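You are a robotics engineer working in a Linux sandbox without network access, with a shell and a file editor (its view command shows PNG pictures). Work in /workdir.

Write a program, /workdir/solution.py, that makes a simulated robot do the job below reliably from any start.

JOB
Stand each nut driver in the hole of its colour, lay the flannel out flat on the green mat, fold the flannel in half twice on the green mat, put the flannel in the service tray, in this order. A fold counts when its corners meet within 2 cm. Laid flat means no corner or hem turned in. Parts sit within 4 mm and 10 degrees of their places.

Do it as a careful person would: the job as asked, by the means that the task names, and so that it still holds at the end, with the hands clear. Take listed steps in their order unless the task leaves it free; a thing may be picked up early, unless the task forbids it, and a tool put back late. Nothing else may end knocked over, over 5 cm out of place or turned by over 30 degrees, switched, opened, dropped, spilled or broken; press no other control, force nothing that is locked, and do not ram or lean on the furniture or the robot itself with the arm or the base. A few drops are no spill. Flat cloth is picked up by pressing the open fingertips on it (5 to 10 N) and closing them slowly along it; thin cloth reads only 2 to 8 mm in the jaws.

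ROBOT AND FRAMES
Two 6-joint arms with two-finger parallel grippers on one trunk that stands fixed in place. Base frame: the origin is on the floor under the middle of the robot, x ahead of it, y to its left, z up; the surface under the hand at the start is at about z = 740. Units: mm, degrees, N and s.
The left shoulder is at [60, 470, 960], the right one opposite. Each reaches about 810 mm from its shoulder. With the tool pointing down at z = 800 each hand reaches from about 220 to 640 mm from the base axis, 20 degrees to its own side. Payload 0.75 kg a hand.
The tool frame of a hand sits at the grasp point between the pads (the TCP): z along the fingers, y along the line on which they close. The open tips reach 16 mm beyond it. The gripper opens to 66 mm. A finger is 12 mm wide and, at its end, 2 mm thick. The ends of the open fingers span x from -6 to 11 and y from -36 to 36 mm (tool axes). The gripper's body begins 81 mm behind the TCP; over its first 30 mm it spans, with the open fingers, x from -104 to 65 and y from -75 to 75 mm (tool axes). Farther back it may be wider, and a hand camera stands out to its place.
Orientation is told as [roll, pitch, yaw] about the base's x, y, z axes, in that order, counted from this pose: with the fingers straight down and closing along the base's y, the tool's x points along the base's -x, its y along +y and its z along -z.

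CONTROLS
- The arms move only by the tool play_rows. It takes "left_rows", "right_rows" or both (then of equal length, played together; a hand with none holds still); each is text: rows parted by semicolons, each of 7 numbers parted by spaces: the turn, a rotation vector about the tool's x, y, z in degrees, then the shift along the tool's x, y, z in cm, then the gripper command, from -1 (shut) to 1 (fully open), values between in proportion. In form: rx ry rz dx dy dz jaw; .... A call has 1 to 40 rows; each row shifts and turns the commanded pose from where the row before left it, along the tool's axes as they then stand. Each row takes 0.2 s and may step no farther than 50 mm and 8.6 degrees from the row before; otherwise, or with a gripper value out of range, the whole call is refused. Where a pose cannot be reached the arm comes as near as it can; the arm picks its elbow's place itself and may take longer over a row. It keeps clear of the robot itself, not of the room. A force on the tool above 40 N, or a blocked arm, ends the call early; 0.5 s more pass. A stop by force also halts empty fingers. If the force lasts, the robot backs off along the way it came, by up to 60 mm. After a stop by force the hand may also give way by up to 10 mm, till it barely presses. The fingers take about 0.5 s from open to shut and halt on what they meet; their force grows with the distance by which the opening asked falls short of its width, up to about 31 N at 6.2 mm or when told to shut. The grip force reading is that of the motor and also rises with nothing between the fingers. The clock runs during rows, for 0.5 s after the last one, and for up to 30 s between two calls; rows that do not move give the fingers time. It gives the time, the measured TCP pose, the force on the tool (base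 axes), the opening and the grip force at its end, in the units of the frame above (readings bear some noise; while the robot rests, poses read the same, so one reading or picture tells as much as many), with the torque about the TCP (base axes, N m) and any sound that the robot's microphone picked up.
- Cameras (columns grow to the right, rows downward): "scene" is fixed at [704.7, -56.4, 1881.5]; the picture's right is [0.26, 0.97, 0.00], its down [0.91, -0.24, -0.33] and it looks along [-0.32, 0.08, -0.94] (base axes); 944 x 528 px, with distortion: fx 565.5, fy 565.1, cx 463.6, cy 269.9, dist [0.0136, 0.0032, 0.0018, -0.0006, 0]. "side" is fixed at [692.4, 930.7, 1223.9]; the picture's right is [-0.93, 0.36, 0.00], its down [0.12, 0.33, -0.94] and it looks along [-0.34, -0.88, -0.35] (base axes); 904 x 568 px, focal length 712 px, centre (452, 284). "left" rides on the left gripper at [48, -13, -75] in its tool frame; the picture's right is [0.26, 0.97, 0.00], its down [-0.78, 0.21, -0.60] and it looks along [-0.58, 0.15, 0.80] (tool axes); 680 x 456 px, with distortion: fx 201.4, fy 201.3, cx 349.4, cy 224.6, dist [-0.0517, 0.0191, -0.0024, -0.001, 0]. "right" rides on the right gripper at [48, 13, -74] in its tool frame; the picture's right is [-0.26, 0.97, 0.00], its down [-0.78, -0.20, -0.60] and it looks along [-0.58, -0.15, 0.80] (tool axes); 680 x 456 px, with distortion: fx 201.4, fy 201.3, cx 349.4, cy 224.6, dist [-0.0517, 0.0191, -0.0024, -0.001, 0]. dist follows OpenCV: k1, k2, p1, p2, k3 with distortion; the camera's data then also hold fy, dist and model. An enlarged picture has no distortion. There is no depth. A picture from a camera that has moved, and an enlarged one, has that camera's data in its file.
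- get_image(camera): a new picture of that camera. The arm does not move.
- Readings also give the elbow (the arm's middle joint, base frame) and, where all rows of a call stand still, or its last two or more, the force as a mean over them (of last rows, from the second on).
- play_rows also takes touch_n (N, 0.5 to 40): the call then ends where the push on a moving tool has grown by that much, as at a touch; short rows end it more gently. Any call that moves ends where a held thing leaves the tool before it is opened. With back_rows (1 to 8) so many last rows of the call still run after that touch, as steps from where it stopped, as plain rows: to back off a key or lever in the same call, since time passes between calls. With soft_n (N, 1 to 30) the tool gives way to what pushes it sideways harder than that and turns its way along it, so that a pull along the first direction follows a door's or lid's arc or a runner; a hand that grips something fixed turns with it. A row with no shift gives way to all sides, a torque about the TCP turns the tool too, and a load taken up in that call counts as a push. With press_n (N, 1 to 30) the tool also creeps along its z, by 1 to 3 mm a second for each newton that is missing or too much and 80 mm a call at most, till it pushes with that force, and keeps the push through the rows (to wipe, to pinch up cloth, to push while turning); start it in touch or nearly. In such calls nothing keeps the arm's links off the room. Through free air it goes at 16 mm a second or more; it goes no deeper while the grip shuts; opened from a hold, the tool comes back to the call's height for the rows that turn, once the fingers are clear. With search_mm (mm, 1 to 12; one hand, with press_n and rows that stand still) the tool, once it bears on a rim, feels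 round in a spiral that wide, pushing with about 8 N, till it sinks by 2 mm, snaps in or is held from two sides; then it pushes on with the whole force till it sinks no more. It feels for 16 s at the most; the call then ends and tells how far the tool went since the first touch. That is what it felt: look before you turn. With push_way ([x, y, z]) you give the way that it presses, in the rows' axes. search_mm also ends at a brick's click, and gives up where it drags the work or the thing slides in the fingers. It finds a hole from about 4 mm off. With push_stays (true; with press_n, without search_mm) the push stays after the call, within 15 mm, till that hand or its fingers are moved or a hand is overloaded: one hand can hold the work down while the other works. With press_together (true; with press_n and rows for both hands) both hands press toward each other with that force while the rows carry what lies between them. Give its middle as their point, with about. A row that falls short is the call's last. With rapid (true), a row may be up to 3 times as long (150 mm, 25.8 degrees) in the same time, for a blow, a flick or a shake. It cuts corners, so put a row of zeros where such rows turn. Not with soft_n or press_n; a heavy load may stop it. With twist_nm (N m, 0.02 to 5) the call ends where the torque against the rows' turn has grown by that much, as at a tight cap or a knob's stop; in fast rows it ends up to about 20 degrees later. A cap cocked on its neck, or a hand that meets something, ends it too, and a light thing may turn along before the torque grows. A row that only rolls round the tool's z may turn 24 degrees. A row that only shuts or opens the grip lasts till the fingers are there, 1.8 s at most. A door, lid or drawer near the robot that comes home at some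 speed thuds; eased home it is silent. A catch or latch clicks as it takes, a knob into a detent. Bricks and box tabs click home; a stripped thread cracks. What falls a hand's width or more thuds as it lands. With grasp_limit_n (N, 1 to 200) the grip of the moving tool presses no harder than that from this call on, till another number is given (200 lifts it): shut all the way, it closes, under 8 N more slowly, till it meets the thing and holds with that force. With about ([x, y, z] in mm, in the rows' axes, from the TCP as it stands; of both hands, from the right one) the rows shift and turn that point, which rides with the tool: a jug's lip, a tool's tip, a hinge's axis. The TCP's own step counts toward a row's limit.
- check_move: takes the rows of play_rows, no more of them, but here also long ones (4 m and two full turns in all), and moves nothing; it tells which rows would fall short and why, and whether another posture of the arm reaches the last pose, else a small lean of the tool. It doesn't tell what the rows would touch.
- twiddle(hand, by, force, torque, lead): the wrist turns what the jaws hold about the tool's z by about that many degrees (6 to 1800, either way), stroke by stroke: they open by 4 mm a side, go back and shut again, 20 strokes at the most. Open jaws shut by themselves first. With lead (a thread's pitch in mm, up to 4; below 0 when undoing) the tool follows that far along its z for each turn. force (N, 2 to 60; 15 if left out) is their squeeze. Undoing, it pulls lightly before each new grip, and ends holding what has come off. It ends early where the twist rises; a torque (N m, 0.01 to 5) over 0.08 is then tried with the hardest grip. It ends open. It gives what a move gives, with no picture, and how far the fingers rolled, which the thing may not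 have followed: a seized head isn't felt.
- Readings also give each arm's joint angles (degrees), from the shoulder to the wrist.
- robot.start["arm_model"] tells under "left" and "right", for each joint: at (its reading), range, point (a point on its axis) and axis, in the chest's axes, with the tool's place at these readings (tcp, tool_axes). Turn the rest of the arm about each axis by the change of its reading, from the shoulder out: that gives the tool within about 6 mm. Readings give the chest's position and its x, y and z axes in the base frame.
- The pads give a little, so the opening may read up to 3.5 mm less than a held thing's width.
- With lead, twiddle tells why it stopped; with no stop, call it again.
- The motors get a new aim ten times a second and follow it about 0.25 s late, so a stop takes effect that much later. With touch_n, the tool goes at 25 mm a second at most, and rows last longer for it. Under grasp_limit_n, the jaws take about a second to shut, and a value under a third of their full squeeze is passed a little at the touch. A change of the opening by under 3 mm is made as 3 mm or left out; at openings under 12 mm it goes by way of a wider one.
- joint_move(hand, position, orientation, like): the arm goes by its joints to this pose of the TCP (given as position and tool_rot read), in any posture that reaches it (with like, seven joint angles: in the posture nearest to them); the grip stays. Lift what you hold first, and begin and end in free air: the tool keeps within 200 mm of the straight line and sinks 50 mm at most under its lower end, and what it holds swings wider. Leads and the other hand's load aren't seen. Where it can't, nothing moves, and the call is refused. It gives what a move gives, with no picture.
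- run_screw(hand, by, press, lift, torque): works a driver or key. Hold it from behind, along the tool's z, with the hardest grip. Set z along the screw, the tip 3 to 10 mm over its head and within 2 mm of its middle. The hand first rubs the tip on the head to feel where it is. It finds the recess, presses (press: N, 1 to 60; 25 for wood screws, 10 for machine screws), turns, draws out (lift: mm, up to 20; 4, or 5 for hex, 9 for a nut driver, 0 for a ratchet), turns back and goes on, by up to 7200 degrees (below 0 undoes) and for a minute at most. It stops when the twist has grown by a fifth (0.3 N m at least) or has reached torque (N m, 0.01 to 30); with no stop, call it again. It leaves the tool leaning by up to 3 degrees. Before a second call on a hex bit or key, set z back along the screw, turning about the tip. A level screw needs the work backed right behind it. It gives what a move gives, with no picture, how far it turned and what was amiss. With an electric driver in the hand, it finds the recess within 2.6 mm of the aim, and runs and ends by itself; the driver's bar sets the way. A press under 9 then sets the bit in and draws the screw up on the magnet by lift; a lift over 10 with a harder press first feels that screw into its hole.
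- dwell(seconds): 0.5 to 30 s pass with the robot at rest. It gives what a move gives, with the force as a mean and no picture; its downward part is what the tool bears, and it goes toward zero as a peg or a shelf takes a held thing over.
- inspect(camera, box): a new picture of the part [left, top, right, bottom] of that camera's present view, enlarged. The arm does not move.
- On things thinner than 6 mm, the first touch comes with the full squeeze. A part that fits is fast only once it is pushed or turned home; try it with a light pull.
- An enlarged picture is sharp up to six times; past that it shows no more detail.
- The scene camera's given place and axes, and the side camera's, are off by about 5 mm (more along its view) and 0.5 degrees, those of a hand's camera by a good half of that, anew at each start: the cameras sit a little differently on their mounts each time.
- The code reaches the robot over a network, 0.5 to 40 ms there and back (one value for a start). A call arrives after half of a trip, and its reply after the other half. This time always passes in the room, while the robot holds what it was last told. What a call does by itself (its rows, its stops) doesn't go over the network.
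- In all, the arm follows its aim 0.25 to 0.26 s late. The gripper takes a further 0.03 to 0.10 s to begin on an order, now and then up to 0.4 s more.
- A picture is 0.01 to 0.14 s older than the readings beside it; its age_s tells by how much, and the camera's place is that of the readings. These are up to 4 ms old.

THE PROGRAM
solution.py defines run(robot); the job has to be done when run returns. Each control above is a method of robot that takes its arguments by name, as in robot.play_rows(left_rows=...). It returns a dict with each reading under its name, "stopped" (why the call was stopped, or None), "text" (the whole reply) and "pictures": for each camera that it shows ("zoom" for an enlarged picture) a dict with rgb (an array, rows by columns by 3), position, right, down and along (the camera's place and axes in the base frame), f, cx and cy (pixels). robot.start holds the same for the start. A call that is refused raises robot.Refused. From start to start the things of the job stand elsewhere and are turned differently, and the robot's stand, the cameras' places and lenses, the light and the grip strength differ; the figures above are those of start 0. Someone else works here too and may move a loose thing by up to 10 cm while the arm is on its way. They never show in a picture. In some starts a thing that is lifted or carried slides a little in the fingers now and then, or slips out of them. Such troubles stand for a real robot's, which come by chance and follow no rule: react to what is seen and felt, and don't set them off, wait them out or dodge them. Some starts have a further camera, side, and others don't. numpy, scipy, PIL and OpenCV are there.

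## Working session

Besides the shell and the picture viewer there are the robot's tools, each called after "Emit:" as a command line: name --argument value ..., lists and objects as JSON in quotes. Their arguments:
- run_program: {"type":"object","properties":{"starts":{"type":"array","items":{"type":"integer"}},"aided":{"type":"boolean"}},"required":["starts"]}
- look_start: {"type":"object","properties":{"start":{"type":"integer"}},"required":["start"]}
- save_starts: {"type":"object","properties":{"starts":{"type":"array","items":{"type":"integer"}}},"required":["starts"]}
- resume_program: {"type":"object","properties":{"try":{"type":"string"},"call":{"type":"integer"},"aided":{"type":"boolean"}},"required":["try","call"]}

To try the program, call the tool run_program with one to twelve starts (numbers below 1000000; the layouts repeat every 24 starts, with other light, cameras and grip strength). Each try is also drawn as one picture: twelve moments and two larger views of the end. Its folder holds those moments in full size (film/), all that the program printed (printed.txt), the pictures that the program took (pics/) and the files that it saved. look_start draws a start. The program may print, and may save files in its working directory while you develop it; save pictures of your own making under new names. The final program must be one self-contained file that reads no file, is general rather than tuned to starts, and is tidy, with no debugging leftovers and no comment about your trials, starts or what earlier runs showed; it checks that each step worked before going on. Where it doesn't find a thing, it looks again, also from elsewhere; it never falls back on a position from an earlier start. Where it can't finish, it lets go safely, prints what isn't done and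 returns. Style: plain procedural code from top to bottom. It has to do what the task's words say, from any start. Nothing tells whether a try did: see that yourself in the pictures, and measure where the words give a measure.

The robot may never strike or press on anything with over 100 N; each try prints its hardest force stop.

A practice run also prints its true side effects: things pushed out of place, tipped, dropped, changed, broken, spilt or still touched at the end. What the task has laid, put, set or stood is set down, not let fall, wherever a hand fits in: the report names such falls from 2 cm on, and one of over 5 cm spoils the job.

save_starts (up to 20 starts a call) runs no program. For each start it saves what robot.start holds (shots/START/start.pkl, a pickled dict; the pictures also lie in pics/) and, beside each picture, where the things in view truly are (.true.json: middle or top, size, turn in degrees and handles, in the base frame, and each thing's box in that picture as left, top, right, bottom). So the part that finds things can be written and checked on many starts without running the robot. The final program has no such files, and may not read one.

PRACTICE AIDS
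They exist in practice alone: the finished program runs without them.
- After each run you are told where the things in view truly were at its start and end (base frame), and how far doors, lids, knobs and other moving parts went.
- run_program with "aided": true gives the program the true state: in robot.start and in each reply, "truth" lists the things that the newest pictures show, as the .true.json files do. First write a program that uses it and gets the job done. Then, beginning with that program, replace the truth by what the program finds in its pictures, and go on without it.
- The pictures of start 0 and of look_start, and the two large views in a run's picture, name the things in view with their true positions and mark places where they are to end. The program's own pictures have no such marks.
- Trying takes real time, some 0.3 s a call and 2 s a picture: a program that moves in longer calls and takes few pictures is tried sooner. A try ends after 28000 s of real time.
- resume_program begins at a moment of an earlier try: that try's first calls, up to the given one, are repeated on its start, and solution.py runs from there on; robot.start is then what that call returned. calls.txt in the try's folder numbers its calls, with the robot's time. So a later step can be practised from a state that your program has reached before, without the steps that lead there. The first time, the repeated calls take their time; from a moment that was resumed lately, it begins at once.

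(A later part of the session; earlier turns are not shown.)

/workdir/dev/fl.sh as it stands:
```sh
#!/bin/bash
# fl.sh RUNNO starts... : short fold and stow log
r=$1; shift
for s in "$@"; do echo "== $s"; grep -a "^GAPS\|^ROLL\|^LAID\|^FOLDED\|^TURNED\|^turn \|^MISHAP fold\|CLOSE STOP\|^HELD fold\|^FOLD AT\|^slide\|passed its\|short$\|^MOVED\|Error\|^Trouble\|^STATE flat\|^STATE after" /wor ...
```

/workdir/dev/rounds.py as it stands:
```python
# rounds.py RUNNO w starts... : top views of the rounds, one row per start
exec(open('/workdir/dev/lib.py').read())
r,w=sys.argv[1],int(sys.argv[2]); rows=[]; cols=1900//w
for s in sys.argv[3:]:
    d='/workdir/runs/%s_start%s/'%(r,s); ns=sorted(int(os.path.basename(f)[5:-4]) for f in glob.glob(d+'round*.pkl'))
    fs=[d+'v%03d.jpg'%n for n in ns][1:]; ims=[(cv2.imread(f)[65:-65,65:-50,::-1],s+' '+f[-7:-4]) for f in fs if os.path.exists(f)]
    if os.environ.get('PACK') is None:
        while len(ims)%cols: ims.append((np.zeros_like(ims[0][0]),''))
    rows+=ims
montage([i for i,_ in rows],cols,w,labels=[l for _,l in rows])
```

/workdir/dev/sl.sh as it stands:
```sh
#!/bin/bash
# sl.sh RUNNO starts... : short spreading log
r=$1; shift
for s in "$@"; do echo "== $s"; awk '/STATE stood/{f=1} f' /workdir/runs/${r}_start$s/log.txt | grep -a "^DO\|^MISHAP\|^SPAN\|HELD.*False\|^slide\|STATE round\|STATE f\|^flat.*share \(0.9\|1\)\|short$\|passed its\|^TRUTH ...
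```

Emit:
run_program --starts '[48,49,50,51,52,53,54,55,58,62,66,68]' --aided true

```text
start 48: the program ran to its end; ended at 983 s after 611 calls; force stops 3, the hardest at 47 N; side effects: none; picture: runs/091_start48/film.png
truly, at the start (base frame, mm): service tray middle [413.0, 282.0, 769.0], turned -90.0 degrees; red nut driver middle [394.0, 213.0, 756.0], turned -90.0 degrees; orange nut driver middle [393.0, 397.0, 756.0], turned -90.0 degrees; yellow nut driver middle [393.0, 167.0, 756.0], turned -90.0 degrees; green nut driver middle [393.0, 305.0, 756.0], turned -90.0 degrees; blue nut driver middle [394.0, 351.0, 756.0], turned -90.0 degrees; black nut driver middle [393.0, 259.0, 756.0], turned -90.0 degrees; flannel middle [411.0, -125.0, 763.0], its own corners [[483.0, -145.0, 743.0], [396.0, -236.0, 744.0], [305.0, -164.0, 741.0], [476.0, -35.0, 741.0]], 19% lying open; green mat top [440.0, -128.0, 740.0], turned -90.0 degrees; service tray top [392.0, 282.0, 746.0], turned -90.0 degrees
truly, at the end (base frame, mm): service tray middle [413.0, 282.0, 769.0], turned -90.0 degrees; red nut driver middle [532.0, 410.0, 813.0], turned 94.0 degrees; orange nut driver middle [532.0, 362.0, 813.0], turned 90.0 degrees; yellow nut driver middle [532.0, 307.0, 813.0], turned 91.0 degrees; green nut driver middle [532.0, 256.0, 813.0], turned 91.0 degrees; blue nut driver middle [533.0, 204.0, 813.0], turned 92.0 degrees; black nut driver middle [533.0, 152.0, 813.0], turned 90.0 degrees; flannel middle [455.0, -50.0, 743.0], its own corners [[646.0, 31.0, 741.0], [269.0, 33.0, 741.0], [272.0, 36.0, 743.0], [638.0, 11.0, 763.0]], 50% lying open; green mat top [440.0, -128.0, 740.0], turned -90.0 degrees; service tray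 top [392.0, 282.0, 746.0], turned -90.0 degrees; folded blue work t-shirt middle [464.0, 621.0, 769.0], turned -89.0 degrees; folded blue work t-shirt middle [481.0, 626.0, 749.0], turned -91.0 degrees
Not done: laying the flannel flat and folding it; putting the flannel in the tray (the flannel could not be laid flat).

start 49: the program ran to its end; ended at 1024 s after 698 calls; force stops 0; side effects: none; picture: runs/091_start49/film.png
truly, at the start (base frame, mm): service tray middle [463.0, 232.0, 769.0], turned -90.0 degrees; red nut driver middle [443.0, 163.0, 756.0], turned -90.0 degrees; orange nut driver middle [443.0, 347.0, 756.0], turned -90.0 degrees; yellow nut driver middle [443.0, 117.0, 756.0], turned -90.0 degrees; green nut driver middle [443.0, 255.0, 756.0], turned -90.0 degrees; blue nut driver middle [444.0, 301.0, 756.0], turned -90.0 degrees; black nut driver middle [443.0, 209.0, 756.0], turned -90.0 degrees; flannel middle [410.0, -200.0, 761.0], its own corners [[486.0, -191.0, 750.0], [431.0, -313.0, 745.0], [331.0, -288.0, 741.0], [440.0, -107.0, 741.0]], 19% lying open; green mat top [490.0, -178.0, 740.0], turned -90.0 degrees; service tray top [442.0, 232.0, 746.0], turned -90.0 degrees
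truly, at the end (base frame, mm): service tray middle [463.0, 232.0, 769.0], turned -90.0 degrees; red nut driver middle [582.0, 362.0, 813.0], turned 82.0 degrees; orange nut driver middle [583.0, 310.0, 813.0], turned 90.0 degrees; yellow nut driver middle [584.0, 257.0, 813.0], turned 100.0 degrees; green nut driver middle [584.0, 204.0, 813.0], turned 97.0 degrees; blue nut driver middle [584.0, 153.0, 813.0], turned -89.0 degrees; black nut driver middle [583.0, 103.0, 813.0], turned 90.0 degrees; flannel middle [572.0, -170.0, 750.0], its own corners [[552.0, 9.0, 741.0], [607.0, -350.0, 741.0], [486.0, -345.0, 747.0], [510.0, 4.0, 760.0]], 41% lying open; green mat top [490.0, -178.0, 740.0], turned -90.0 degrees; service tray top [442.0, 232.0, 746.0], turned -90.0 degrees; folded blue work t-shirt middle [513.0, 571.0, 769.0], turned -89.0 degrees; folded blue work t-shirt middle [530.0, 576.0, 749.0], turned -91.0 degrees
Not done: laying the flannel flat and folding it; putting the flannel in the tray (the flannel could not be laid flat).

start 50: the program ran to its end; ended at 1180 s after 748 calls; force stops 11, the hardest at 50 N; side effects: none; picture: runs/091_start50/film.png
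truly, at the start (base frame, mm): service tray middle [413.0, 82.0, 769.0], turned -90.0 degrees; red nut driver middle [394.0, 13.0, 756.0], turned -90.0 degrees; orange nut driver middle [393.0, 197.0, 756.0], turned -90.0 degrees; yellow nut driver middle [393.0, -33.0, 756.0], turned -90.0 degrees; green nut driver middle [393.0, 105.0, 756.0], turned -90.0 degrees; blue nut driver middle [394.0, 151.0, 756.0], turned -90.0 degrees; black nut driver middle [393.0, 59.0, 756.0], turned -90.0 degrees; flannel middle [466.0, -285.0, 764.0], its own corners [[543.0, -294.0, 741.0], [452.0, -400.0, 742.0], [355.0, -336.0, 741.0], [515.0, -232.0, 742.0]], 19% lying open; green mat top [440.0, -328.0, 740.0], turned -90.0 degrees; service tray top [392.0, 82.0, 746.0], turned -90.0 degrees; folded blue work t-shirt middle [464.0, 421.0, 769.0], turned -89.0 degrees; folded blue work t-shirt middle [481.0, 426.0, 749.0], turned -91.0 degrees
truly, at the end (base frame, mm): service tray middle [391.0, 79.0, 769.0], turned -86.0 degrees; red nut driver middle [502.0, 216.0, 813.0], turned 94.0 degrees; orange nut driver middle [506.0, 164.0, 813.0], turned 97.0 degrees; yellow nut driver middle [507.0, 109.0, 814.0], turned -28.0 degrees; green nut driver middle [514.0, 62.0, 813.0], turned 93.0 degrees; blue nut driver middle [474.0, 93.0, 756.0], turned -176.0 degrees; black nut driver middle [520.0, -43.0, 813.0], turned 72.0 degrees; flannel middle [456.0, -287.0, 746.0], its own corners [[465.0, -144.0, 742.0], [489.0, -464.0, 743.0], [301.0, -466.0, 749.0], [378.0, -97.0, 741.0]], 68% lying open; green mat top [440.0, -328.0, 740.0], turned -90.0 degrees; service tray top [370.0, 78.0, 746.0], turned -86.0 degrees; folded blue work t-shirt middle [464.0, 421.0, 769.0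], turned -89.0 degrees; folded blue work t-shirt middle [481.0, 426.0, 749.0], turned -91.0 degrees
Not done: laying the flannel flat and folding it; putting the flannel in the tray (the flannel could not be laid flat).

start 51: the program ran to its end; ended at 1015 s after 610 calls; force stops 0; side effects: none; picture: runs/091_start51/film.png
truly, at the start (base frame, mm): service tray middle [463.0, 332.0, 769.0], turned -90.0 degrees; red nut driver middle [444.0, 263.0, 756.0], turned -90.0 degrees; orange nut driver middle [443.0, 447.0, 756.0], turned -90.0 degrees; yellow nut driver middle [443.0, 217.0, 756.0], turned -90.0 degrees; green nut driver middle [443.0, 355.0, 756.0], turned -90.0 degrees; blue nut driver middle [444.0, 401.0, 756.0], turned -90.0 degrees; black nut driver middle [443.0, 309.0, 756.0], turned -90.0 degrees; flannel middle [478.0, -79.0, 763.0], its own corners [[552.0, -91.0, 741.0], [474.0, -187.0, 743.0], [370.0, -134.0, 741.0], [547.0, 18.0, 741.0]], 20% lying open; green mat top [490.0, -78.0, 740.0], turned -90.0 degrees; service tray top [442.0, 332.0, 746.0], turned -90.0 degrees
truly, at the end (base frame, mm): service tray middle [463.0, 332.0, 769.0], turned -90.0 degrees; red nut driver middle [582.0, 463.0, 813.0], turned 82.0 degrees; orange nut driver middle [583.0, 410.0, 813.0], turned 97.0 degrees; yellow nut driver middle [583.0, 360.0, 813.0], turned 90.0 degrees; green nut driver middle [584.0, 307.0, 813.0], turned 83.0 degrees; blue nut driver middle [583.0, 254.0, 813.0], turned 98.0 degrees; black nut driver middle [583.0, 203.0, 813.0], turned 43.0 degrees; flannel middle [426.0, -233.0, 761.0], its own corners [[482.0, -175.0, 768.0], [395.0, -222.0, 764.0], [399.0, -171.0, 748.0], [455.0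, -199.0, 742.0]], 19% lying open; green mat top [490.0, -78.0, 740.0], turned -90.0 degrees; service tray top [442.0, 332.0, 746.0], turned -90.0 degrees; folded blue work t-shirt middle [514.0, 671.0, 769.0], turned -89.0 degrees; folded blue work t-shirt middle [531.0, 676.0, 749.0], turned -91.0 degrees
Not done: laying the flannel flat and folding it; putting the flannel in the tray (the flannel could not be laid flat).

start 52: the program ran to its end; ended at 1020 s after 699 calls; force stops 0; side effects: none; picture: runs/091_start52/film.png
truly, at the start (base frame, mm): service tray middle [463.0, 332.0, 769.0], turned -90.0 degrees; red nut driver middle [444.0, 263.0, 756.0], turned -90.0 degrees; orange nut driver middle [443.0, 447.0, 756.0], turned -90.0 degrees; yellow nut driver middle [443.0, 217.0, 756.0], turned -90.0 degrees; green nut driver middle [443.0, 355.0, 756.0], turned -90.0 degrees; blue nut driver middle [444.0, 401.0, 756.0], turned -90.0 degrees; black nut driver middle [443.0, 309.0, 756.0], turned -90.0 degrees; flannel middle [479.0, -73.0, 763.0], its own corners [[553.0, -80.0, 750.0], [492.0, -187.0, 745.0], [387.0, -140.0, 741.0], [514.0, -8.0, 741.0]], 17% lying open; green mat top [490.0, -78.0, 740.0], turned -90.0 degrees; service tray top [442.0, 332.0, 746.0], turned -90.0 degrees
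truly, at the end (base frame, mm): service tray middle [463.0, 331.0, 769.0], turned -90.0 degrees; red nut driver middle [583.0, 460.0, 813.0], turned 109.0 degrees; orange nut driver middle [583.0, 411.0, 813.0], turned 94.0 degrees; yellow nut driver middle [585.0, 357.0, 813.0], turned 30.0 degrees; green nut driver middle [583.0, 307.0, 813.0], turned 91.0 degrees; blue nut driver middle [583.0, 253.0, 813.0], turned 91.0 degrees; black nut driver middle [584.0, 202.0, 813.0], turned 94.0 degrees; flannel middle [440.0, -93.0, 759.0], its own corners [[501.0, -175.0, 741.0], [487.0, 110.0, 751.0], [426.0, -128.0, 741.0], [462.0, -294.0, 751.0]], 31% lying open; green mat top [490.0, -78.0, 740.0], turned -90.0 degrees; service tray top [442.0, 331.0, 746.0], turned -90.0 degrees; folded blue work t-shirt middle [514.0, 671.0, 769.0], turned -89.0 degrees; folded blue work t-shirt middle [531.0, 676.0, 749.0], turned -91.0 degrees
Not done: laying the flannel flat and folding it; putting the flannel in the tray (the flannel could not be laid flat).

start 53: the program ran to its end; ended at 1032 s after 641 calls; force stops 0; side effects: none; picture: runs/091_start53/film.png
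truly, at the start (base frame, mm): service tray middle [513.0, 232.0, 769.0], turned -90.0 degrees; red nut driver middle [494.0, 163.0, 756.0], turned -90.0 degrees; orange nut driver middle [493.0, 347.0, 756.0], turned -90.0 degrees; yellow nut driver middle [493.0, 117.0, 756.0], turned -90.0 degrees; green nut driver middle [493.0, 255.0, 756.0], turned -90.0 degrees; blue nut driver middle [494.0, 301.0, 756.0], turned -90.0 degrees; black nut driver middle [493.0, 209.0, 756.0], turned -90.0 degrees; flannel middle [542.0, -197.0, 764.0], its own corners [[618.0, -202.0, 741.0], [539.0, -300.0, 741.0], [455.0, -277.0, 743.0], [613.0, -91.0, 741.0]], 19% lying open; green mat top [540.0, -178.0, 740.0], turned -90.0 degrees; service tray top [492.0, 232.0, 746.0], turned -90.0 degrees
truly, at the end (base frame, mm): service tray middle [513.0, 232.0, 769.0], turned -90.0 degrees; red nut driver middle [633.0, 362.0, 813.0], turned 79.0 degrees; orange nut driver middle [634.0, 311.0, 813.0], turned 90.0 degrees; yellow nut driver middle [634.0, 257.0, 813.0], turned 78.0 degrees; green nut driver middle [633.0, 205.0, 813.0], turned 91.0 degrees; blue nut driver middle [632.0, 153.0, 813.0], turned 90.0 degrees; black nut driver middle [633.0, 102.0, 813.0], turned 90.0 degrees; flannel middle [599.0, -113.0, 748.0], its own corners [[668.0, -356.0, 741.0], [680.0, 17.0, 744.0], [406.0, 24.0, 741.0], [668.0, -43.0, 746.0]], 42% lying open; green mat top [540.0, -178.0, 740.0], turned -90.0 degrees; service tray top [492.0, 232.0, 746.0], turned -90.0 degrees; folded blue work t-shirt middle [564.0, 571.0, 769.0], turned -89.0 degrees; folded blue work t-shirt middle [581.0, 576.0, 749.0], turned -91.0 degrees
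Not done: laying the flannel flat and folding it; putting the flannel in the tray (the flannel could not be laid flat).

start 54: the program ran to its end; ended at 1013 s after 620 calls; force stops 0; side effects: none; picture: runs/091_start54/film.png
truly, at the start (base frame, mm): service tray middle [413.0, 182.0, 769.0], turned -90.0 degrees; red nut driver middle [393.0, 113.0, 756.0], turned -90.0 degrees; orange nut driver middle [393.0, 297.0, 756.0], turned -90.0 degrees; yellow nut driver middle [393.0, 67.0, 756.0], turned -90.0 degrees; green nut driver middle [393.0, 205.0, 756.0], turned -90.0 degrees; blue nut driver middle [394.0, 251.0, 756.0], turned -90.0 degrees; black nut driver middle [393.0, 159.0, 756.0], turned -90.0 degrees; flannel middle [441.0, -161.0, 761.0], its own corners [[517.0, -167.0, 753.0], [447.0, -267.0, 744.0], [343.0, -223.0, 741.0], [506.0, -54.0, 741.0]], 19% lying open; green mat top [440.0, -228.0, 740.0], turned -90.0 degrees; service tray top [392.0, 182.0, 746.0], turned -90.0 degrees
truly, at the end (base frame, mm): service tray middle [413.0, 182.0, 769.0], turned -90.0 degrees; red nut driver middle [533.0, 311.0, 813.0], turned 89.0 degrees; orange nut driver middle [535.0, 258.0, 813.0], turned 87.0 degrees; yellow nut driver middle [533.0, 207.0, 813.0], turned 89.0 degrees; green nut driver middle [534.0, 155.0, 813.0], turned 92.0 degrees; blue nut driver middle [533.0, 104.0, 813.0], turned 91.0 degrees; black nut driver middle [533.0, 51.0, 813.0], turned 90.0 degrees; flannel middle [434.0, -213.0, 743.0], its own corners [[281.0, -407.0, 741.0], [287.0, -18.0, 741.0], [520.0, -21.0, 751.0], [570.0, -387.0, 741.0]], 78% lying open; green mat top [440.0, -228.0, 740.0], turned -90.0 degrees; service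 tray top [392.0, 182.0, 746.0], turned -90.0 degrees; folded blue work t-shirt middle [463.0, 521.0, 769.0], turned -89.0 degrees; folded blue work t-shirt middle [480.0, 526.0, 749.0], turned -91.0 degrees
Not done: laying the flannel flat and folding it; putting the flannel in the tray (the flannel could not be laid flat).

start 55: the program ran to its end; ended at 1044 s after 611 calls; force stops 1, the hardest at 43 N; side effects: none; picture: runs/091_start55/film.png
truly, at the start (base frame, mm): service tray middle [563.0, 232.0, 769.0], turned -90.0 degrees; red nut driver middle [544.0, 163.0, 756.0], turned -90.0 degrees; orange nut driver middle [543.0, 347.0, 756.0], turned -90.0 degrees; yellow nut driver middle [543.0, 117.0, 756.0], turned -90.0 degrees; green nut driver middle [543.0, 255.0, 756.0], turned -90.0 degrees; blue nut driver middle [544.0, 301.0, 756.0], turned -90.0 degrees; black nut driver middle [543.0, 209.0, 756.0], turned -90.0 degrees; flannel middle [482.0, -147.0, 761.0], its own corners [[569.0, -154.0, 754.0], [513.0, -261.0, 742.0], [412.0, -246.0, 741.0], [516.0, -48.0, 741.0]], 21% lying open; green mat top [590.0, -178.0, 740.0], turned -90.0 degrees; service tray top [542.0, 232.0, 746.0], turned -90.0 degrees
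truly, at the end (base frame, mm): service tray middle [563.0, 232.0, 769.0], turned -90.0 degrees; red nut driver middle [685.0, 364.0, 813.0], turned 90.0 degrees; orange nut driver middle [685.0, 257.0, 813.0], turned 89.0 degrees; yellow nut driver middle [687.0, 308.0, 813.0], turned 97.0 degrees; green nut driver middle [684.0, 206.0, 813.0], turned 82.0 degrees; blue nut driver middle [683.0, 154.0, 813.0], turned -149.0 degrees; black nut driver middle [685.0, 102.0, 813.0], turned 75.0 degrees; flannel middle [583.0, -146.0, 743.0], its own corners [[441.0, 56.0, 741.0], [425.0, -334.0, 748.0], [657.0, -343.0, 750.0], [646.0, 19.0, 742.0]], 78% lying open; green mat top [590.0, -178.0, 740.0], turned -90.0 degrees; service tray top [542.0, 232.0, 746.0], turned -90.0 degrees; folded blue work t-shirt middle [614.0, 571.0, 769.0], turned -89.0 degrees
Not done: laying the flannel flat and folding it; putting the flannel in the tray (the flannel could not be laid flat).

start 58: the program ran to its end; ended at 1037 s after 670 calls; force stops 0; side effects: none; picture: runs/091_start58/film.png
truly, at the start (base frame, mm): service tray middle [463.0, 32.0, 769.0], turned -90.0 degrees; red nut driver middle [444.0, -37.0, 756.0], turned -90.0 degrees; orange nut driver middle [443.0, 147.0, 756.0], turned -90.0 degrees; yellow nut driver middle [443.0, -83.0, 756.0], turned -90.0 degrees; green nut driver middle [443.0, 55.0, 756.0], turned -90.0 degrees; blue nut driver middle [444.0, 101.0, 756.0], turned -90.0 degrees; black nut driver middle [443.0, 9.0, 756.0], turned -90.0 degrees; flannel middle [393.0, -332.0, 762.0], its own corners [[470.0, -333.0, 747.0], [412.0, -445.0, 743.0], [319.0, -423.0, 741.0], [443.0, -247.0, 754.0]], 19%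 lying open; green mat top [490.0, -378.0, 740.0], turned -90.0 degrees; service tray top [442.0, 32.0, 746.0], turned -90.0 degrees
truly, at the end (base frame, mm): service tray middle [463.0, 32.0, 769.0], turned -90.0 degrees; red nut driver middle [582.0, 161.0, 813.0], turned 90.0 degrees; orange nut driver middle [584.0, 111.0, 813.0], turned 90.0 degrees; yellow nut driver middle [584.0, 59.0, 813.0], turned 122.0 degrees; green nut driver middle [584.0, 5.0, 813.0], turned 80.0 degrees; blue nut driver middle [583.0, -44.0, 813.0], turned 61.0 degrees; black nut driver middle [585.0, -98.0, 813.0], turned 88.0 degrees; flannel middle [430.0, -348.0, 744.0], its own corners [[541.0, -141.0, 741.0], [515.0, -526.0, 745.0], [314.0, -546.0, 741.0], [329.0, -157.0, 745.0]], 69% lying open; green mat top [490.0, -378.0, 740.0], turned -90.0 degrees; service tray top [442.0, 32.0, 746.0], turned -90.0 degrees; folded blue work t-shirt middle [514.0, 371.0, 769.0], turned -89.0 degrees; folded blue work t-shirt middle [531.0, 376.0, 749.0], turned -91.0 degrees
Not done: laying the flannel flat and folding it; putting the flannel in the tray (the flannel could not be laid flat).

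start 62: the program ran to its end; ended at 980 s after 592 calls; force stops 0; side effects: none; picture: runs/091_start62/film.png
truly, at the start (base frame, mm): service tray middle [363.0, 432.0, 769.0], turned -90.0 degrees; red nut driver middle [344.0, 363.0, 756.0], turned -90.0 degrees; orange nut driver middle [343.0, 547.0, 756.0], turned -90.0 degrees; yellow nut driver middle [343.0, 317.0, 756.0], turned -90.0 degrees; green nut driver middle [343.0, 455.0, 756.0], turned -90.0 degrees; blue nut driver middle [344.0, 501.0, 756.0], turned -90.0 degrees; black nut driver middle [343.0, 409.0, 756.0], turned -90.0 degrees; flannel middle [311.0, 74.0, 761.0], its own corners [[391.0, 57.0, 741.0], [316.0, -38.0, 742.0], [217.0, -1.0, 741.0], [365.0, 175.0, 741.0]], 20% lying open; green mat top [390.0, 22.0, 740.0], turned -90.0 degrees; service tray top [342.0, 432.0, 746.0], turned -90.0 degrees; folded blue work t-shirt middle [414.0, 771.0, 769.0], turned -89.0 degrees
truly, at the end (base frame, mm): service tray middle [363.0, 432.0, 769.0], turned -90.0 degrees; red nut driver middle [484.0, 563.0, 813.0], turned 91.0 degrees; orange nut driver middle [483.0, 510.0, 813.0], turned 108.0 degrees; yellow nut driver middle [485.0, 458.0, 813.0], turned 78.0 degrees; green nut driver middle [484.0, 408.0, 813.0], turned 96.0 degrees; blue nut driver middle [483.0, 353.0, 813.0], turned 93.0 degrees; black nut driver middle [484.0, 301.0, 813.0], turned 90.0 degrees; flannel middle [425.0, 2.0, 741.0], its own corners [[269.0, 207.0, 749.0], [254.0, -181.0, 743.0], [577.0, -202.0, 748.0], [604.0, 191.0, 741.0]], 99% lying open; green mat top [390.0, 22.0, 740.0], turned -90.0 degrees; service tray top [342.0, 432.0, 746.0], turned -90.0 degrees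; folded blue work t-shirt middle [414.0, 771.0, 769.0], turned -89.0 degrees; folded blue work t-shirt middle [431.0, 776.0, 749.0], turned -91.0 degrees
Not done: laying the flannel flat and folding it; putting the flannel in the tray (the flannel could not be laid flat).

start 66: the program ran to its end; ended at 1780 s after 1056 calls; force stops 0; side effects: none; picture: runs/091_start66/film.png
truly, at the start (base frame, mm): service tray middle [463.0, 132.0, 769.0], turned -90.0 degrees; red nut driver middle [444.0, 63.0, 756.0], turned -90.0 degrees; orange nut driver middle [443.0, 247.0, 756.0], turned -90.0 degrees; yellow nut driver middle [443.0, 17.0, 756.0], turned -90.0 degrees; green nut driver middle [443.0, 155.0, 756.0], turned -90.0 degrees; blue nut driver middle [444.0, 201.0, 756.0], turned -90.0 degrees; black nut driver middle [443.0, 109.0, 756.0], turned -90.0 degrees; flannel middle [480.0, -239.0, 760.0], its own corners [[552.0, -243.0, 749.0], [490.0, -348.0, 742.0], [416.0, -321.0, 741.0], [529.0, -154.0, 741.0]], 18% lying open; green mat top [490.0, -278.0, 740.0], turned -90.0 degrees; service tray top [442.0, 132.0, 746.0], turned -90.0 degrees
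truly, at the end (base frame, mm): service tray middle [463.0, 132.0, 769.0], turned -90.0 degrees; red nut driver middle [444.0, 63.0, 756.0], turned -90.0 degrees; orange nut driver middle [443.0, 247.0, 756.0], turned -90.0 degrees; yellow nut driver middle [443.0, 17.0, 756.0], turned -90.0 degrees; green nut driver middle [443.0, 155.0, 756.0], turned -90.0 degrees; blue nut driver middle [444.0, 201.0, 756.0], turned -90.0 degrees; black nut driver middle [443.0, 109.0, 756.0], turned -90.0 degrees; flannel middle [460.0, -381.0, 758.0], its own corners [[422.0, -397.0, 749.0], [474.0, -314.0, 741.0], [366.0, -250.0, 742.0], [489.0, -396.0, 747.0]], 23% lying open; green mat top [490.0, -278.0, 740.0], turned -90.0 degrees; service tray top [442.0, 132.0, 746.0], turned -90.0 degrees; folded blue work t-shirt middle [514.0, 471.0, 769.0], turned -89.0 degrees; folded blue work t-shirt middle [531.0, 476.0, 749.0], turned -91.0 degrees
Not done: laying the flannel flat and folding it; putting the flannel in the tray (the flannel could not be laid flat).

start 68: the program ran to its end; ended at 1110 s after 642 calls; force stops 18, the hardest at 50 N; side effects: none; picture: runs/091_start68/film.png
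truly, at the start (base frame, mm): service tray middle [413.0, 132.0, 769.0], turned -90.0 degrees; red nut driver middle [394.0, 63.0, 756.0], turned -90.0 degrees; orange nut driver middle [393.0, 247.0, 756.0], turned -90.0 degrees; yellow nut driver middle [393.0, 17.0, 756.0], turned -90.0 degrees; green nut driver middle [393.0, 155.0, 756.0], turned -90.0 degrees; blue nut driver middle [394.0, 201.0, 756.0], turned -90.0 degrees; black nut driver middle [393.0, 109.0, 756.0], turned -90.0 degrees; flannel middle [436.0, -191.0, 760.0], its own corners [[512.0, -189.0, 749.0], [458.0, -301.0, 748.0], [345.0, -271.0, 741.0], [474.0, -127.0, 742.0]], 18% lying open; green mat top [440.0, -278.0, 740.0], turned -90.0 degrees; service tray top [392.0, 132.0, 746.0], turned -90.0 degrees
truly, at the end (base frame, mm): service tray middle [413.0, 132.0, 769.0], turned -90.0 degrees; red nut driver middle [532.0, 262.0, 813.0], turned 90.0 degrees; orange nut driver middle [532.0, 210.0, 813.0], turned 91.0 degrees; yellow nut driver middle [534.0, 156.0, 813.0], turned 91.0 degrees; green nut driver middle [532.0, 105.0, 813.0], turned 90.0 degrees; blue nut driver middle [534.0, 53.0, 813.0], turned 94.0 degrees; black nut driver middle [534.0, 1.0, 813.0], turned 84.0 degrees; flannel middle [415.0, -256.0, 743.0], its own corners [[579.0, -69.0, 746.0], [543.0, -423.0, 744.0], [274.0, -453.0, 745.0], [261.0, -81.0, 761.0]], 86% lying open; green mat top [440.0, -278.0, 740.0], turned -90.0 degrees; service tray top [392.0, 132.0, 746.0], turned -90.0 degrees; folded blue work t-shirt middle [464.0, 471.0, 769.0], turned -89.0 degrees
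Not done: laying the flannel flat and folding it; putting the flannel in the tray (the flannel could not be laid flat).
```

```bash
cd /workdir; sed -i 's/STATE stood/STATE after1/' dev/sl.sh dev/rounds.py; bash dev/sl.sh 091 48 49 50 51 52 53 54 55 58 62 66 68
```

```text
== 48
#28@261;open_up;SPAN 314;#44@343;open_up;SPAN 318;#54@414;open_up;SPAN 394;#78@525;lay_out;slide [-220.5 -30.6] 0.0 ('right', ([508.9, -57.3]), 8);SPAN 409;#82@604;open_up;SPAN 316;#101@691;lay_out;SPAN 357;#103@741;flat? [ 6.7 2.1 -2.4 8.3] dent 7.6 [ 6.7 9.3 10. 10. ] share 0.995 off -23;STATE flat t 741.7;STATE fold1 t 810.5;FORCE@891;;FORCE@925;;FORCE@958;;MISHAP fold the near edge could not be taken;#127@983;
== 49
#46@310;open_up;SPAN 327;#78@471;lay_away;SPAN 253;#80@516;lay_out;MISHAP the flannel does not hang between the hands;#82@562;open_up;#112@665;open_up;SPAN 380;#132@765;open_up;SPAN 394;#139@839;open_up;#176@952;open_up;short@975;SPAN 375;#183@1023;
== 50
#76@431;open_up;SPAN 330;#105@562;lay_out;MISHAP the flannel does not hang between the hands;#107@622;open_up;SPAN 331;#145@751;lay_away;FORCE@767;;FORCE@801;;slide [ 0.5 63.3] 0.0 ('right', ([ 319.3, -242.5]), 0);SPAN 326;#153@879;lay_out;SPAN 367;short@913;#155@934;lay_away;FORCE@950;;FORCE@980;;SPAN 366;#161@1044;lay_out;SPAN 334;short@1081;#163@1102;flat? [20.1 9.4 2.6 8.3] dent 10.0 [3.7 5.8 0. 6.7] share 0.986 off -12;lay_away;FORCE@1118;;SPAN 304;#167@1180;
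== 51
#29@268;open_up;short@336;SPAN 303;#47@360;lay_away;SPAN 246;#49@414;lay_away;SPAN 356;#53@487;lay_out;SPAN 357;#55@533;flat? [-2.7 2.6 11. 31.7] dent 21.2 [ 9.4 10. 7.5 9.1] share 0.936 off -18;lay_away;SPAN 359;#57@588;lay_out;SPAN 361;#59@643;flat? [ 6.7 9.4 -2.3 1.6] dent 2.1 [ 8.3 4.7 10. 8.1] share 1.017 off -15;lay_away;SPAN 355;#61@695;open_up;short@742;SPAN 328;#71@767;lay_out;SPAN 356;#73@821;flat? [ 9.1 12.4 -0.8 2.9] dent 2.5 [ 9. 4.9 10. 9.5] share 1.003 off -5;lay_away;SPAN 347;#75@866;lay_out;MISHAP the flannel does not hang between the hands;#77@910;open_up;#107@1015;
== 52
#40@298;open_up;#70@400;open_up;#100@503;open_up;#130@608;open_up;#160@718;open_up;#192@844;open_up;SPAN 352;#199@916;open_up;#229@1020;
== 53
#36@289;open_up;short@313;SPAN 320;#42@359;open_up;SPAN 312;#61@447;lay_out;MISHAP the flannel does not hang between the hands;#63@496;open_up;SPAN 329;#70@564;lay_out;SPAN 344;#72@616;lay_away;SPAN 335;#74@663;lay_out;SPAN 361;#76@712;lay_away;MISHAP the flannel does not hang between the hands;#78@757;open_up;#116@955;open_up;SPAN 341;#125@1031;
== 54
#44@306;open_up;SPAN 343;#75@432;lay_out;MISHAP the flannel does not hang between the hands;#77@482;open_up;SPAN 309;#83@545;lay_away;MISHAP the flannel does not hang between the hands;#85@600;open_up;SPAN 366;#100@685;open_up;SPAN 286;#108@756;lay_away;SPAN 329;#110@812;open_up;SPAN 328;#117@883;lay_out;slide [34.8 69.6] 0.0 ('right', ([ 293.7, -160.1]), 0);slide [48.4 -0. ] 0.0 ('right', ([ 283.7, -326.6]), 0);SPAN 363;#123@966;flat? [ 2. 30.2 9.9 17.3] dent 15.0 [9.6 8.6 5.5 9.2] share 0.910 off -27;lay_away;SPAN 354;#125@1012;
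== 55
#34@313;open_up;HELD hem False 0.0 lean 135;SPAN 344;#47@408;lay_out;SPAN 363;#49@461;flat? [ 1.7 42.9 2. 18.1] dent 20.7 [ 5.4 10. 10. 8.4] share 0.916 off -12;lay_away;SPAN 354;#51@513;lay_out;SPAN 358;#53@563;flat? [ 3.8 47.2 -7.9 7. ] dent 7.7 [ 5.1 10. 10. 7.6] share 0.939 off -24;lay_away;SPAN 325;#55@608;lay_out;slide [-59.1 -26.5] 0.0 ('right', ([500.5, 0.2]), 20);SPAN 354;short@664;#59@683;flat? [ 3.2 50.4 -3.4 12.4] dent 3.7 [ 6.1 10. 10. 9.9] share 0.938 off -1;lay_away;SPAN 355;#61@729;open_up;SPAN 328;#74@810;lay_out;SPAN 352;#76@862;flat? [-2.3 47.4 -5.7 12.4] dent 5.8 [ 9.2 10. 7.6 8.6] share 0.961 off 3;lay_away;SPAN 354;#78@905;lay_out;SPAN 353;#80@957;flat? [ 8.1 28.5 8.9 31.6] dent 7.7 [ 8.2 10. 10. 0. ] share 0.902 off -18;lay_away;SPAN 354;#82@1002;lay_away;SPAN 306;#84@1044;
== 58
#43@342;open_up;SPAN 375;#49@409;lay_out;slide [18.7 20.5] 0.0 ('right', ([ 352. , -254.3]), 0);MISHAP the flannel does not hang between the hands;#53@471;open_up;SPAN 358;#60@537;open_up;SPAN 345;#83@651;lay_away;slide [-28.7 -14.3] 0.0 ('right', ([ 389.7, -224.3]), 0);slide [ 3.7 -21.3] 0.0 ('right', ([ 358.2, -211.6]), 0);SPAN 358;#89@734;lay_out;slide [-6.8 18.5] 0.0 ('right', ([ 368.7, -255.3]), 0);SPAN 355;#93@798;lay_away;slide [-2. -2.6] 0.0 ('right', ([ 358.1, -236.2]), 0);slide [-2.3 2.5] 0.0 ('right', ([ 358.5, -239.5]), 0);slide [-0.5 -0. ] 0.0 ('right', ([ 356.4, -235.4]), 0);slide [ 0.4 -0.3] 0.0 ('right', ([ 358.9, -241.9]), 0);slide [-3.8 1.5] 0.0 ('right', ([ 362.7, -245. ]), 0);MISHAP the near side of the flannel is out of reach;#104@869;lay_out;slide [-0.4 -0.9] 0.0 ('right', ([ 356.5, -237.1]), 0);slide [2.2 3. ] 0.0 ('right', ([ 355.1, -241. ]), 0);slide [-3.8 -4.3] 0.0 ('right', ([ 364.1, -239.7]), 0);slide [-2.2 0.2] 0.0 ('right', ([ 358., -236.]),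 0);slide [ 0.7 -0.4] 0.0 ('right', ([ 355.4, -235. ]), 0);MISHAP the near side of the flannel is out of reach;#115@944;lay_away;slide [-3.5 -0.3] 0.0 ('right', ([ 361.7, -241.5]), 0);slide [0.7 0.2] 0.0 ('right', ([ 355.6, -236.5]), 0);slide [-3.5 -2.5] 0.0 ('right', ([ 361.1, -237.2]), 0);slide [0.6 1.5] 0.0 ('right', ([ 359.1, -244.4]), 0);MISHAP the near side of the flannel is out of reach;#126@1037;
== 62
#31@280;open_up;SPAN 354;#51@403;lay_out;SPAN 361;#53@454;flat? [-1.5 7.3 -2.5 -0.4] dent 3.1 [9.8 9.7 9.8 9.3] share 1.004 off 15;lay_away;SPAN 359;#55@495;flat? [ 2.6 34. 7.1 15.2] dent 5.9 [ 9.7 10. 8.9 9.3] share 0.932 off 9;lay_out;SPAN 370;#57@546;flat? [-0.7 2.4 -6.1 -1.2] dent 4.1 [ 9.2 10. 10. 8.2] share 1.014 off 15;lay_away;SPAN 363;#59@590;lay_out;SPAN 365;#61@638;flat? [ 4.9 13.1 1. -5.4] dent 4.2 [10. 9. 10. 9.7] share 0.998 off 17;lay_away;SPAN 362;#65@707;open_up;short@727;short@805;SPAN 315;#99@832;lay_out;SPAN 363;#101@888;flat? [ 1.3 21.9 -0.3 0.6] dent 8.7 [ 9.8 10. 10. 10. ] share 0.974 off -1;lay_away;SPAN 366;#103@929;lay_out;SPAN 361;#105@979;flat? [-0.1 17.2 -5.4 -1.3] dent 4.0 [ 8.7 6.8 10. 10. ] share 1.004 off 12;
== 66
#212@981;open_up;HELD hem False 0.0 lean 135;#249@1129;open_up;short@1152;#279@1234;open_up;#309@1340;open_up;HELD hem False 0.0 lean 135;HELD hem False 0.0 lean 135;#351@1490;open_up;HELD hem False 0.0 lean 135;#392@1622;open_up;HELD hem False 0.0 lean 135;HELD hem False 0.0 lean 135;#431@1777;
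== 68
#29@272;open_up;SPAN 357;#47@381;lay_out;slide [-109.7 -21.9] 0.0 ('right', ([ 411.7, -126.5]), 0);FORCE@418;;FORCE@450;;FORCE@483;;FORCE@515;;MISHAP the near side of the flannel is out of reach;#58@537;lay_away;FORCE@551;;FORCE@582;;FORCE@614;;FORCE@645;;FORCE@674;;MISHAP the near side of the flannel is out of reach;#69@695;lay_out;FORCE@710;;FORCE@740;;FORCE@772;;FORCE@803;;FORCE@834;;MISHAP the near side of the flannel is out of reach;#80@855;lay_away;SPAN 348;#82@903;lay_out;SPAN 334;#84@959;flat? [ 4.7 37. 5.8 17.3] dent 28.1 [3.5 8.6 9. 8.9] share 0.909 off -15;lay_away;FORCE@977;;FORCE@1010;;FORCE@1041;;FORCE@1074;;slide [29.1 0. ] 0.0 ('right', ([ 293.8, -383.3]), 0);MISHAP the near side of the flannel is out of reach;#95@1109;
```

```bash
cd /workdir; bash dev/fl.sh 091 48 49 50 51 52 53 54 55 58 62 66 68 | grep -av "STATE after\|^slide\|^short\|^FORCE\|^$"; cat dev/rounds.py
```

```text
== 48
STATE flat t 741.7
ROLL [164.8 164.8] [33. 33.]
GAPS1 high [-63, -10, 81] [-79, 8, 64] 3d 103
GAPS1 lowered [-18, -11, 32] [-39, 8, 17] 3d 43
GAPS1 released [4, -8, 3] [-20, 10, 26] 3d 34
GAPS1 patted [5, -7, 1] [-22, 10, 22] 3d 32
FOLDED? [401.9 164. 389.4 161.5] [164.1 167.2] share 0.509
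turn [317.1 -30.8] [330.4 -40.2] -86.84526243927625 86.95202019657768
GAPS1 turned [0, -7, 2] [-18, 13, 22] 3d 31
TURNED [[-132, 186], [-202, 34], [178, -82], [216, 84]]
turn [342.8 -41.7] [330.4 -40.2] -16.669429312891904 16.776187070193316
GAPS1 turned [3, -7, 2] [-20, 8, 22] 3d 31
TURNED [[-169, 166], [-185, 2], [210, -4], [205, 162]]
turn [335.8 -47.1] [330.4 -40.2] -0.665782415769557 0.7725401730709507
CLOSE STOPPED
CLOSE STOPPED
CLOSE STOPPED
MISHAP fold the near edge could not be taken
== 49
== 50
CLOSE STOPPED
CLOSE STOPPED
CLOSE STOPPED
CLOSE STOPPED
CLOSE STOPPED
== 51
CLOSE STOPPED
== 52
CLOSE STOPPED
== 53
CLOSE STOPPED
CLOSE STOPPED
== 54
== 55
== 58
CLOSE STOPPED
== 62
CLOSE STOPPED
== 66
CLOSE STOPPED
== 68
CLOSE STOPPED
CLOSE STOPPED
CLOSE STOPPED
CLOSE STOPPED
CLOSE STOPPED
CLOSE STOPPED
CLOSE STOPPED
CLOSE STOPPED
CLOSE STOPPED
CLOSE STOPPED
CLOSE STOPPED
CLOSE STOPPED
CLOSE STOPPED
CLOSE STOPPED
CLOSE STOPPED
CLOSE STOPPED
CLOSE STOPPED
CLOSE STOPPED
CLOSE STOPPED
# rounds.py RUNNO w starts... : top views of the rounds, one row per start
exec(open('/workdir/dev/lib.py').read())
r,w=sys.argv[1],int(sys.argv[2]); rows=[]; cols=1900//w
for s in sys.argv[3:]:
    d='/workdir/runs/%s_start%s/'%(r,s); ns=sorted(int(os.path.basename(f)[5:-4]) for f in glob.glob(d+'round*.pkl'))
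    fs=[d+'v%03d.jpg'%n for n in ns][1:]; ims=[(cv2.imread(f)[65:-65,65:-50,::-1],s+' '+f[-7:-4]) for f in fs if os.path.exists(f)]
    if os.environ.get('PACK') is None:
        while len(ims)%cols: ims.append((np.zeros_like(ims[0][0]),''))
    rows+=ims
montage([i for i,_ in rows],cols,w,labels=[l for _,l in rows])
```

```bash
cd /workdir; python3 dev/rounds.py 091 145 48 49 50 51 52 53 54 55 58 62 66 68; python3 -c "
import cv2; print(cv2.imread('/workdir/dev/v.jpg').shape)"
```

```text
(1440, 1885, 3)
```

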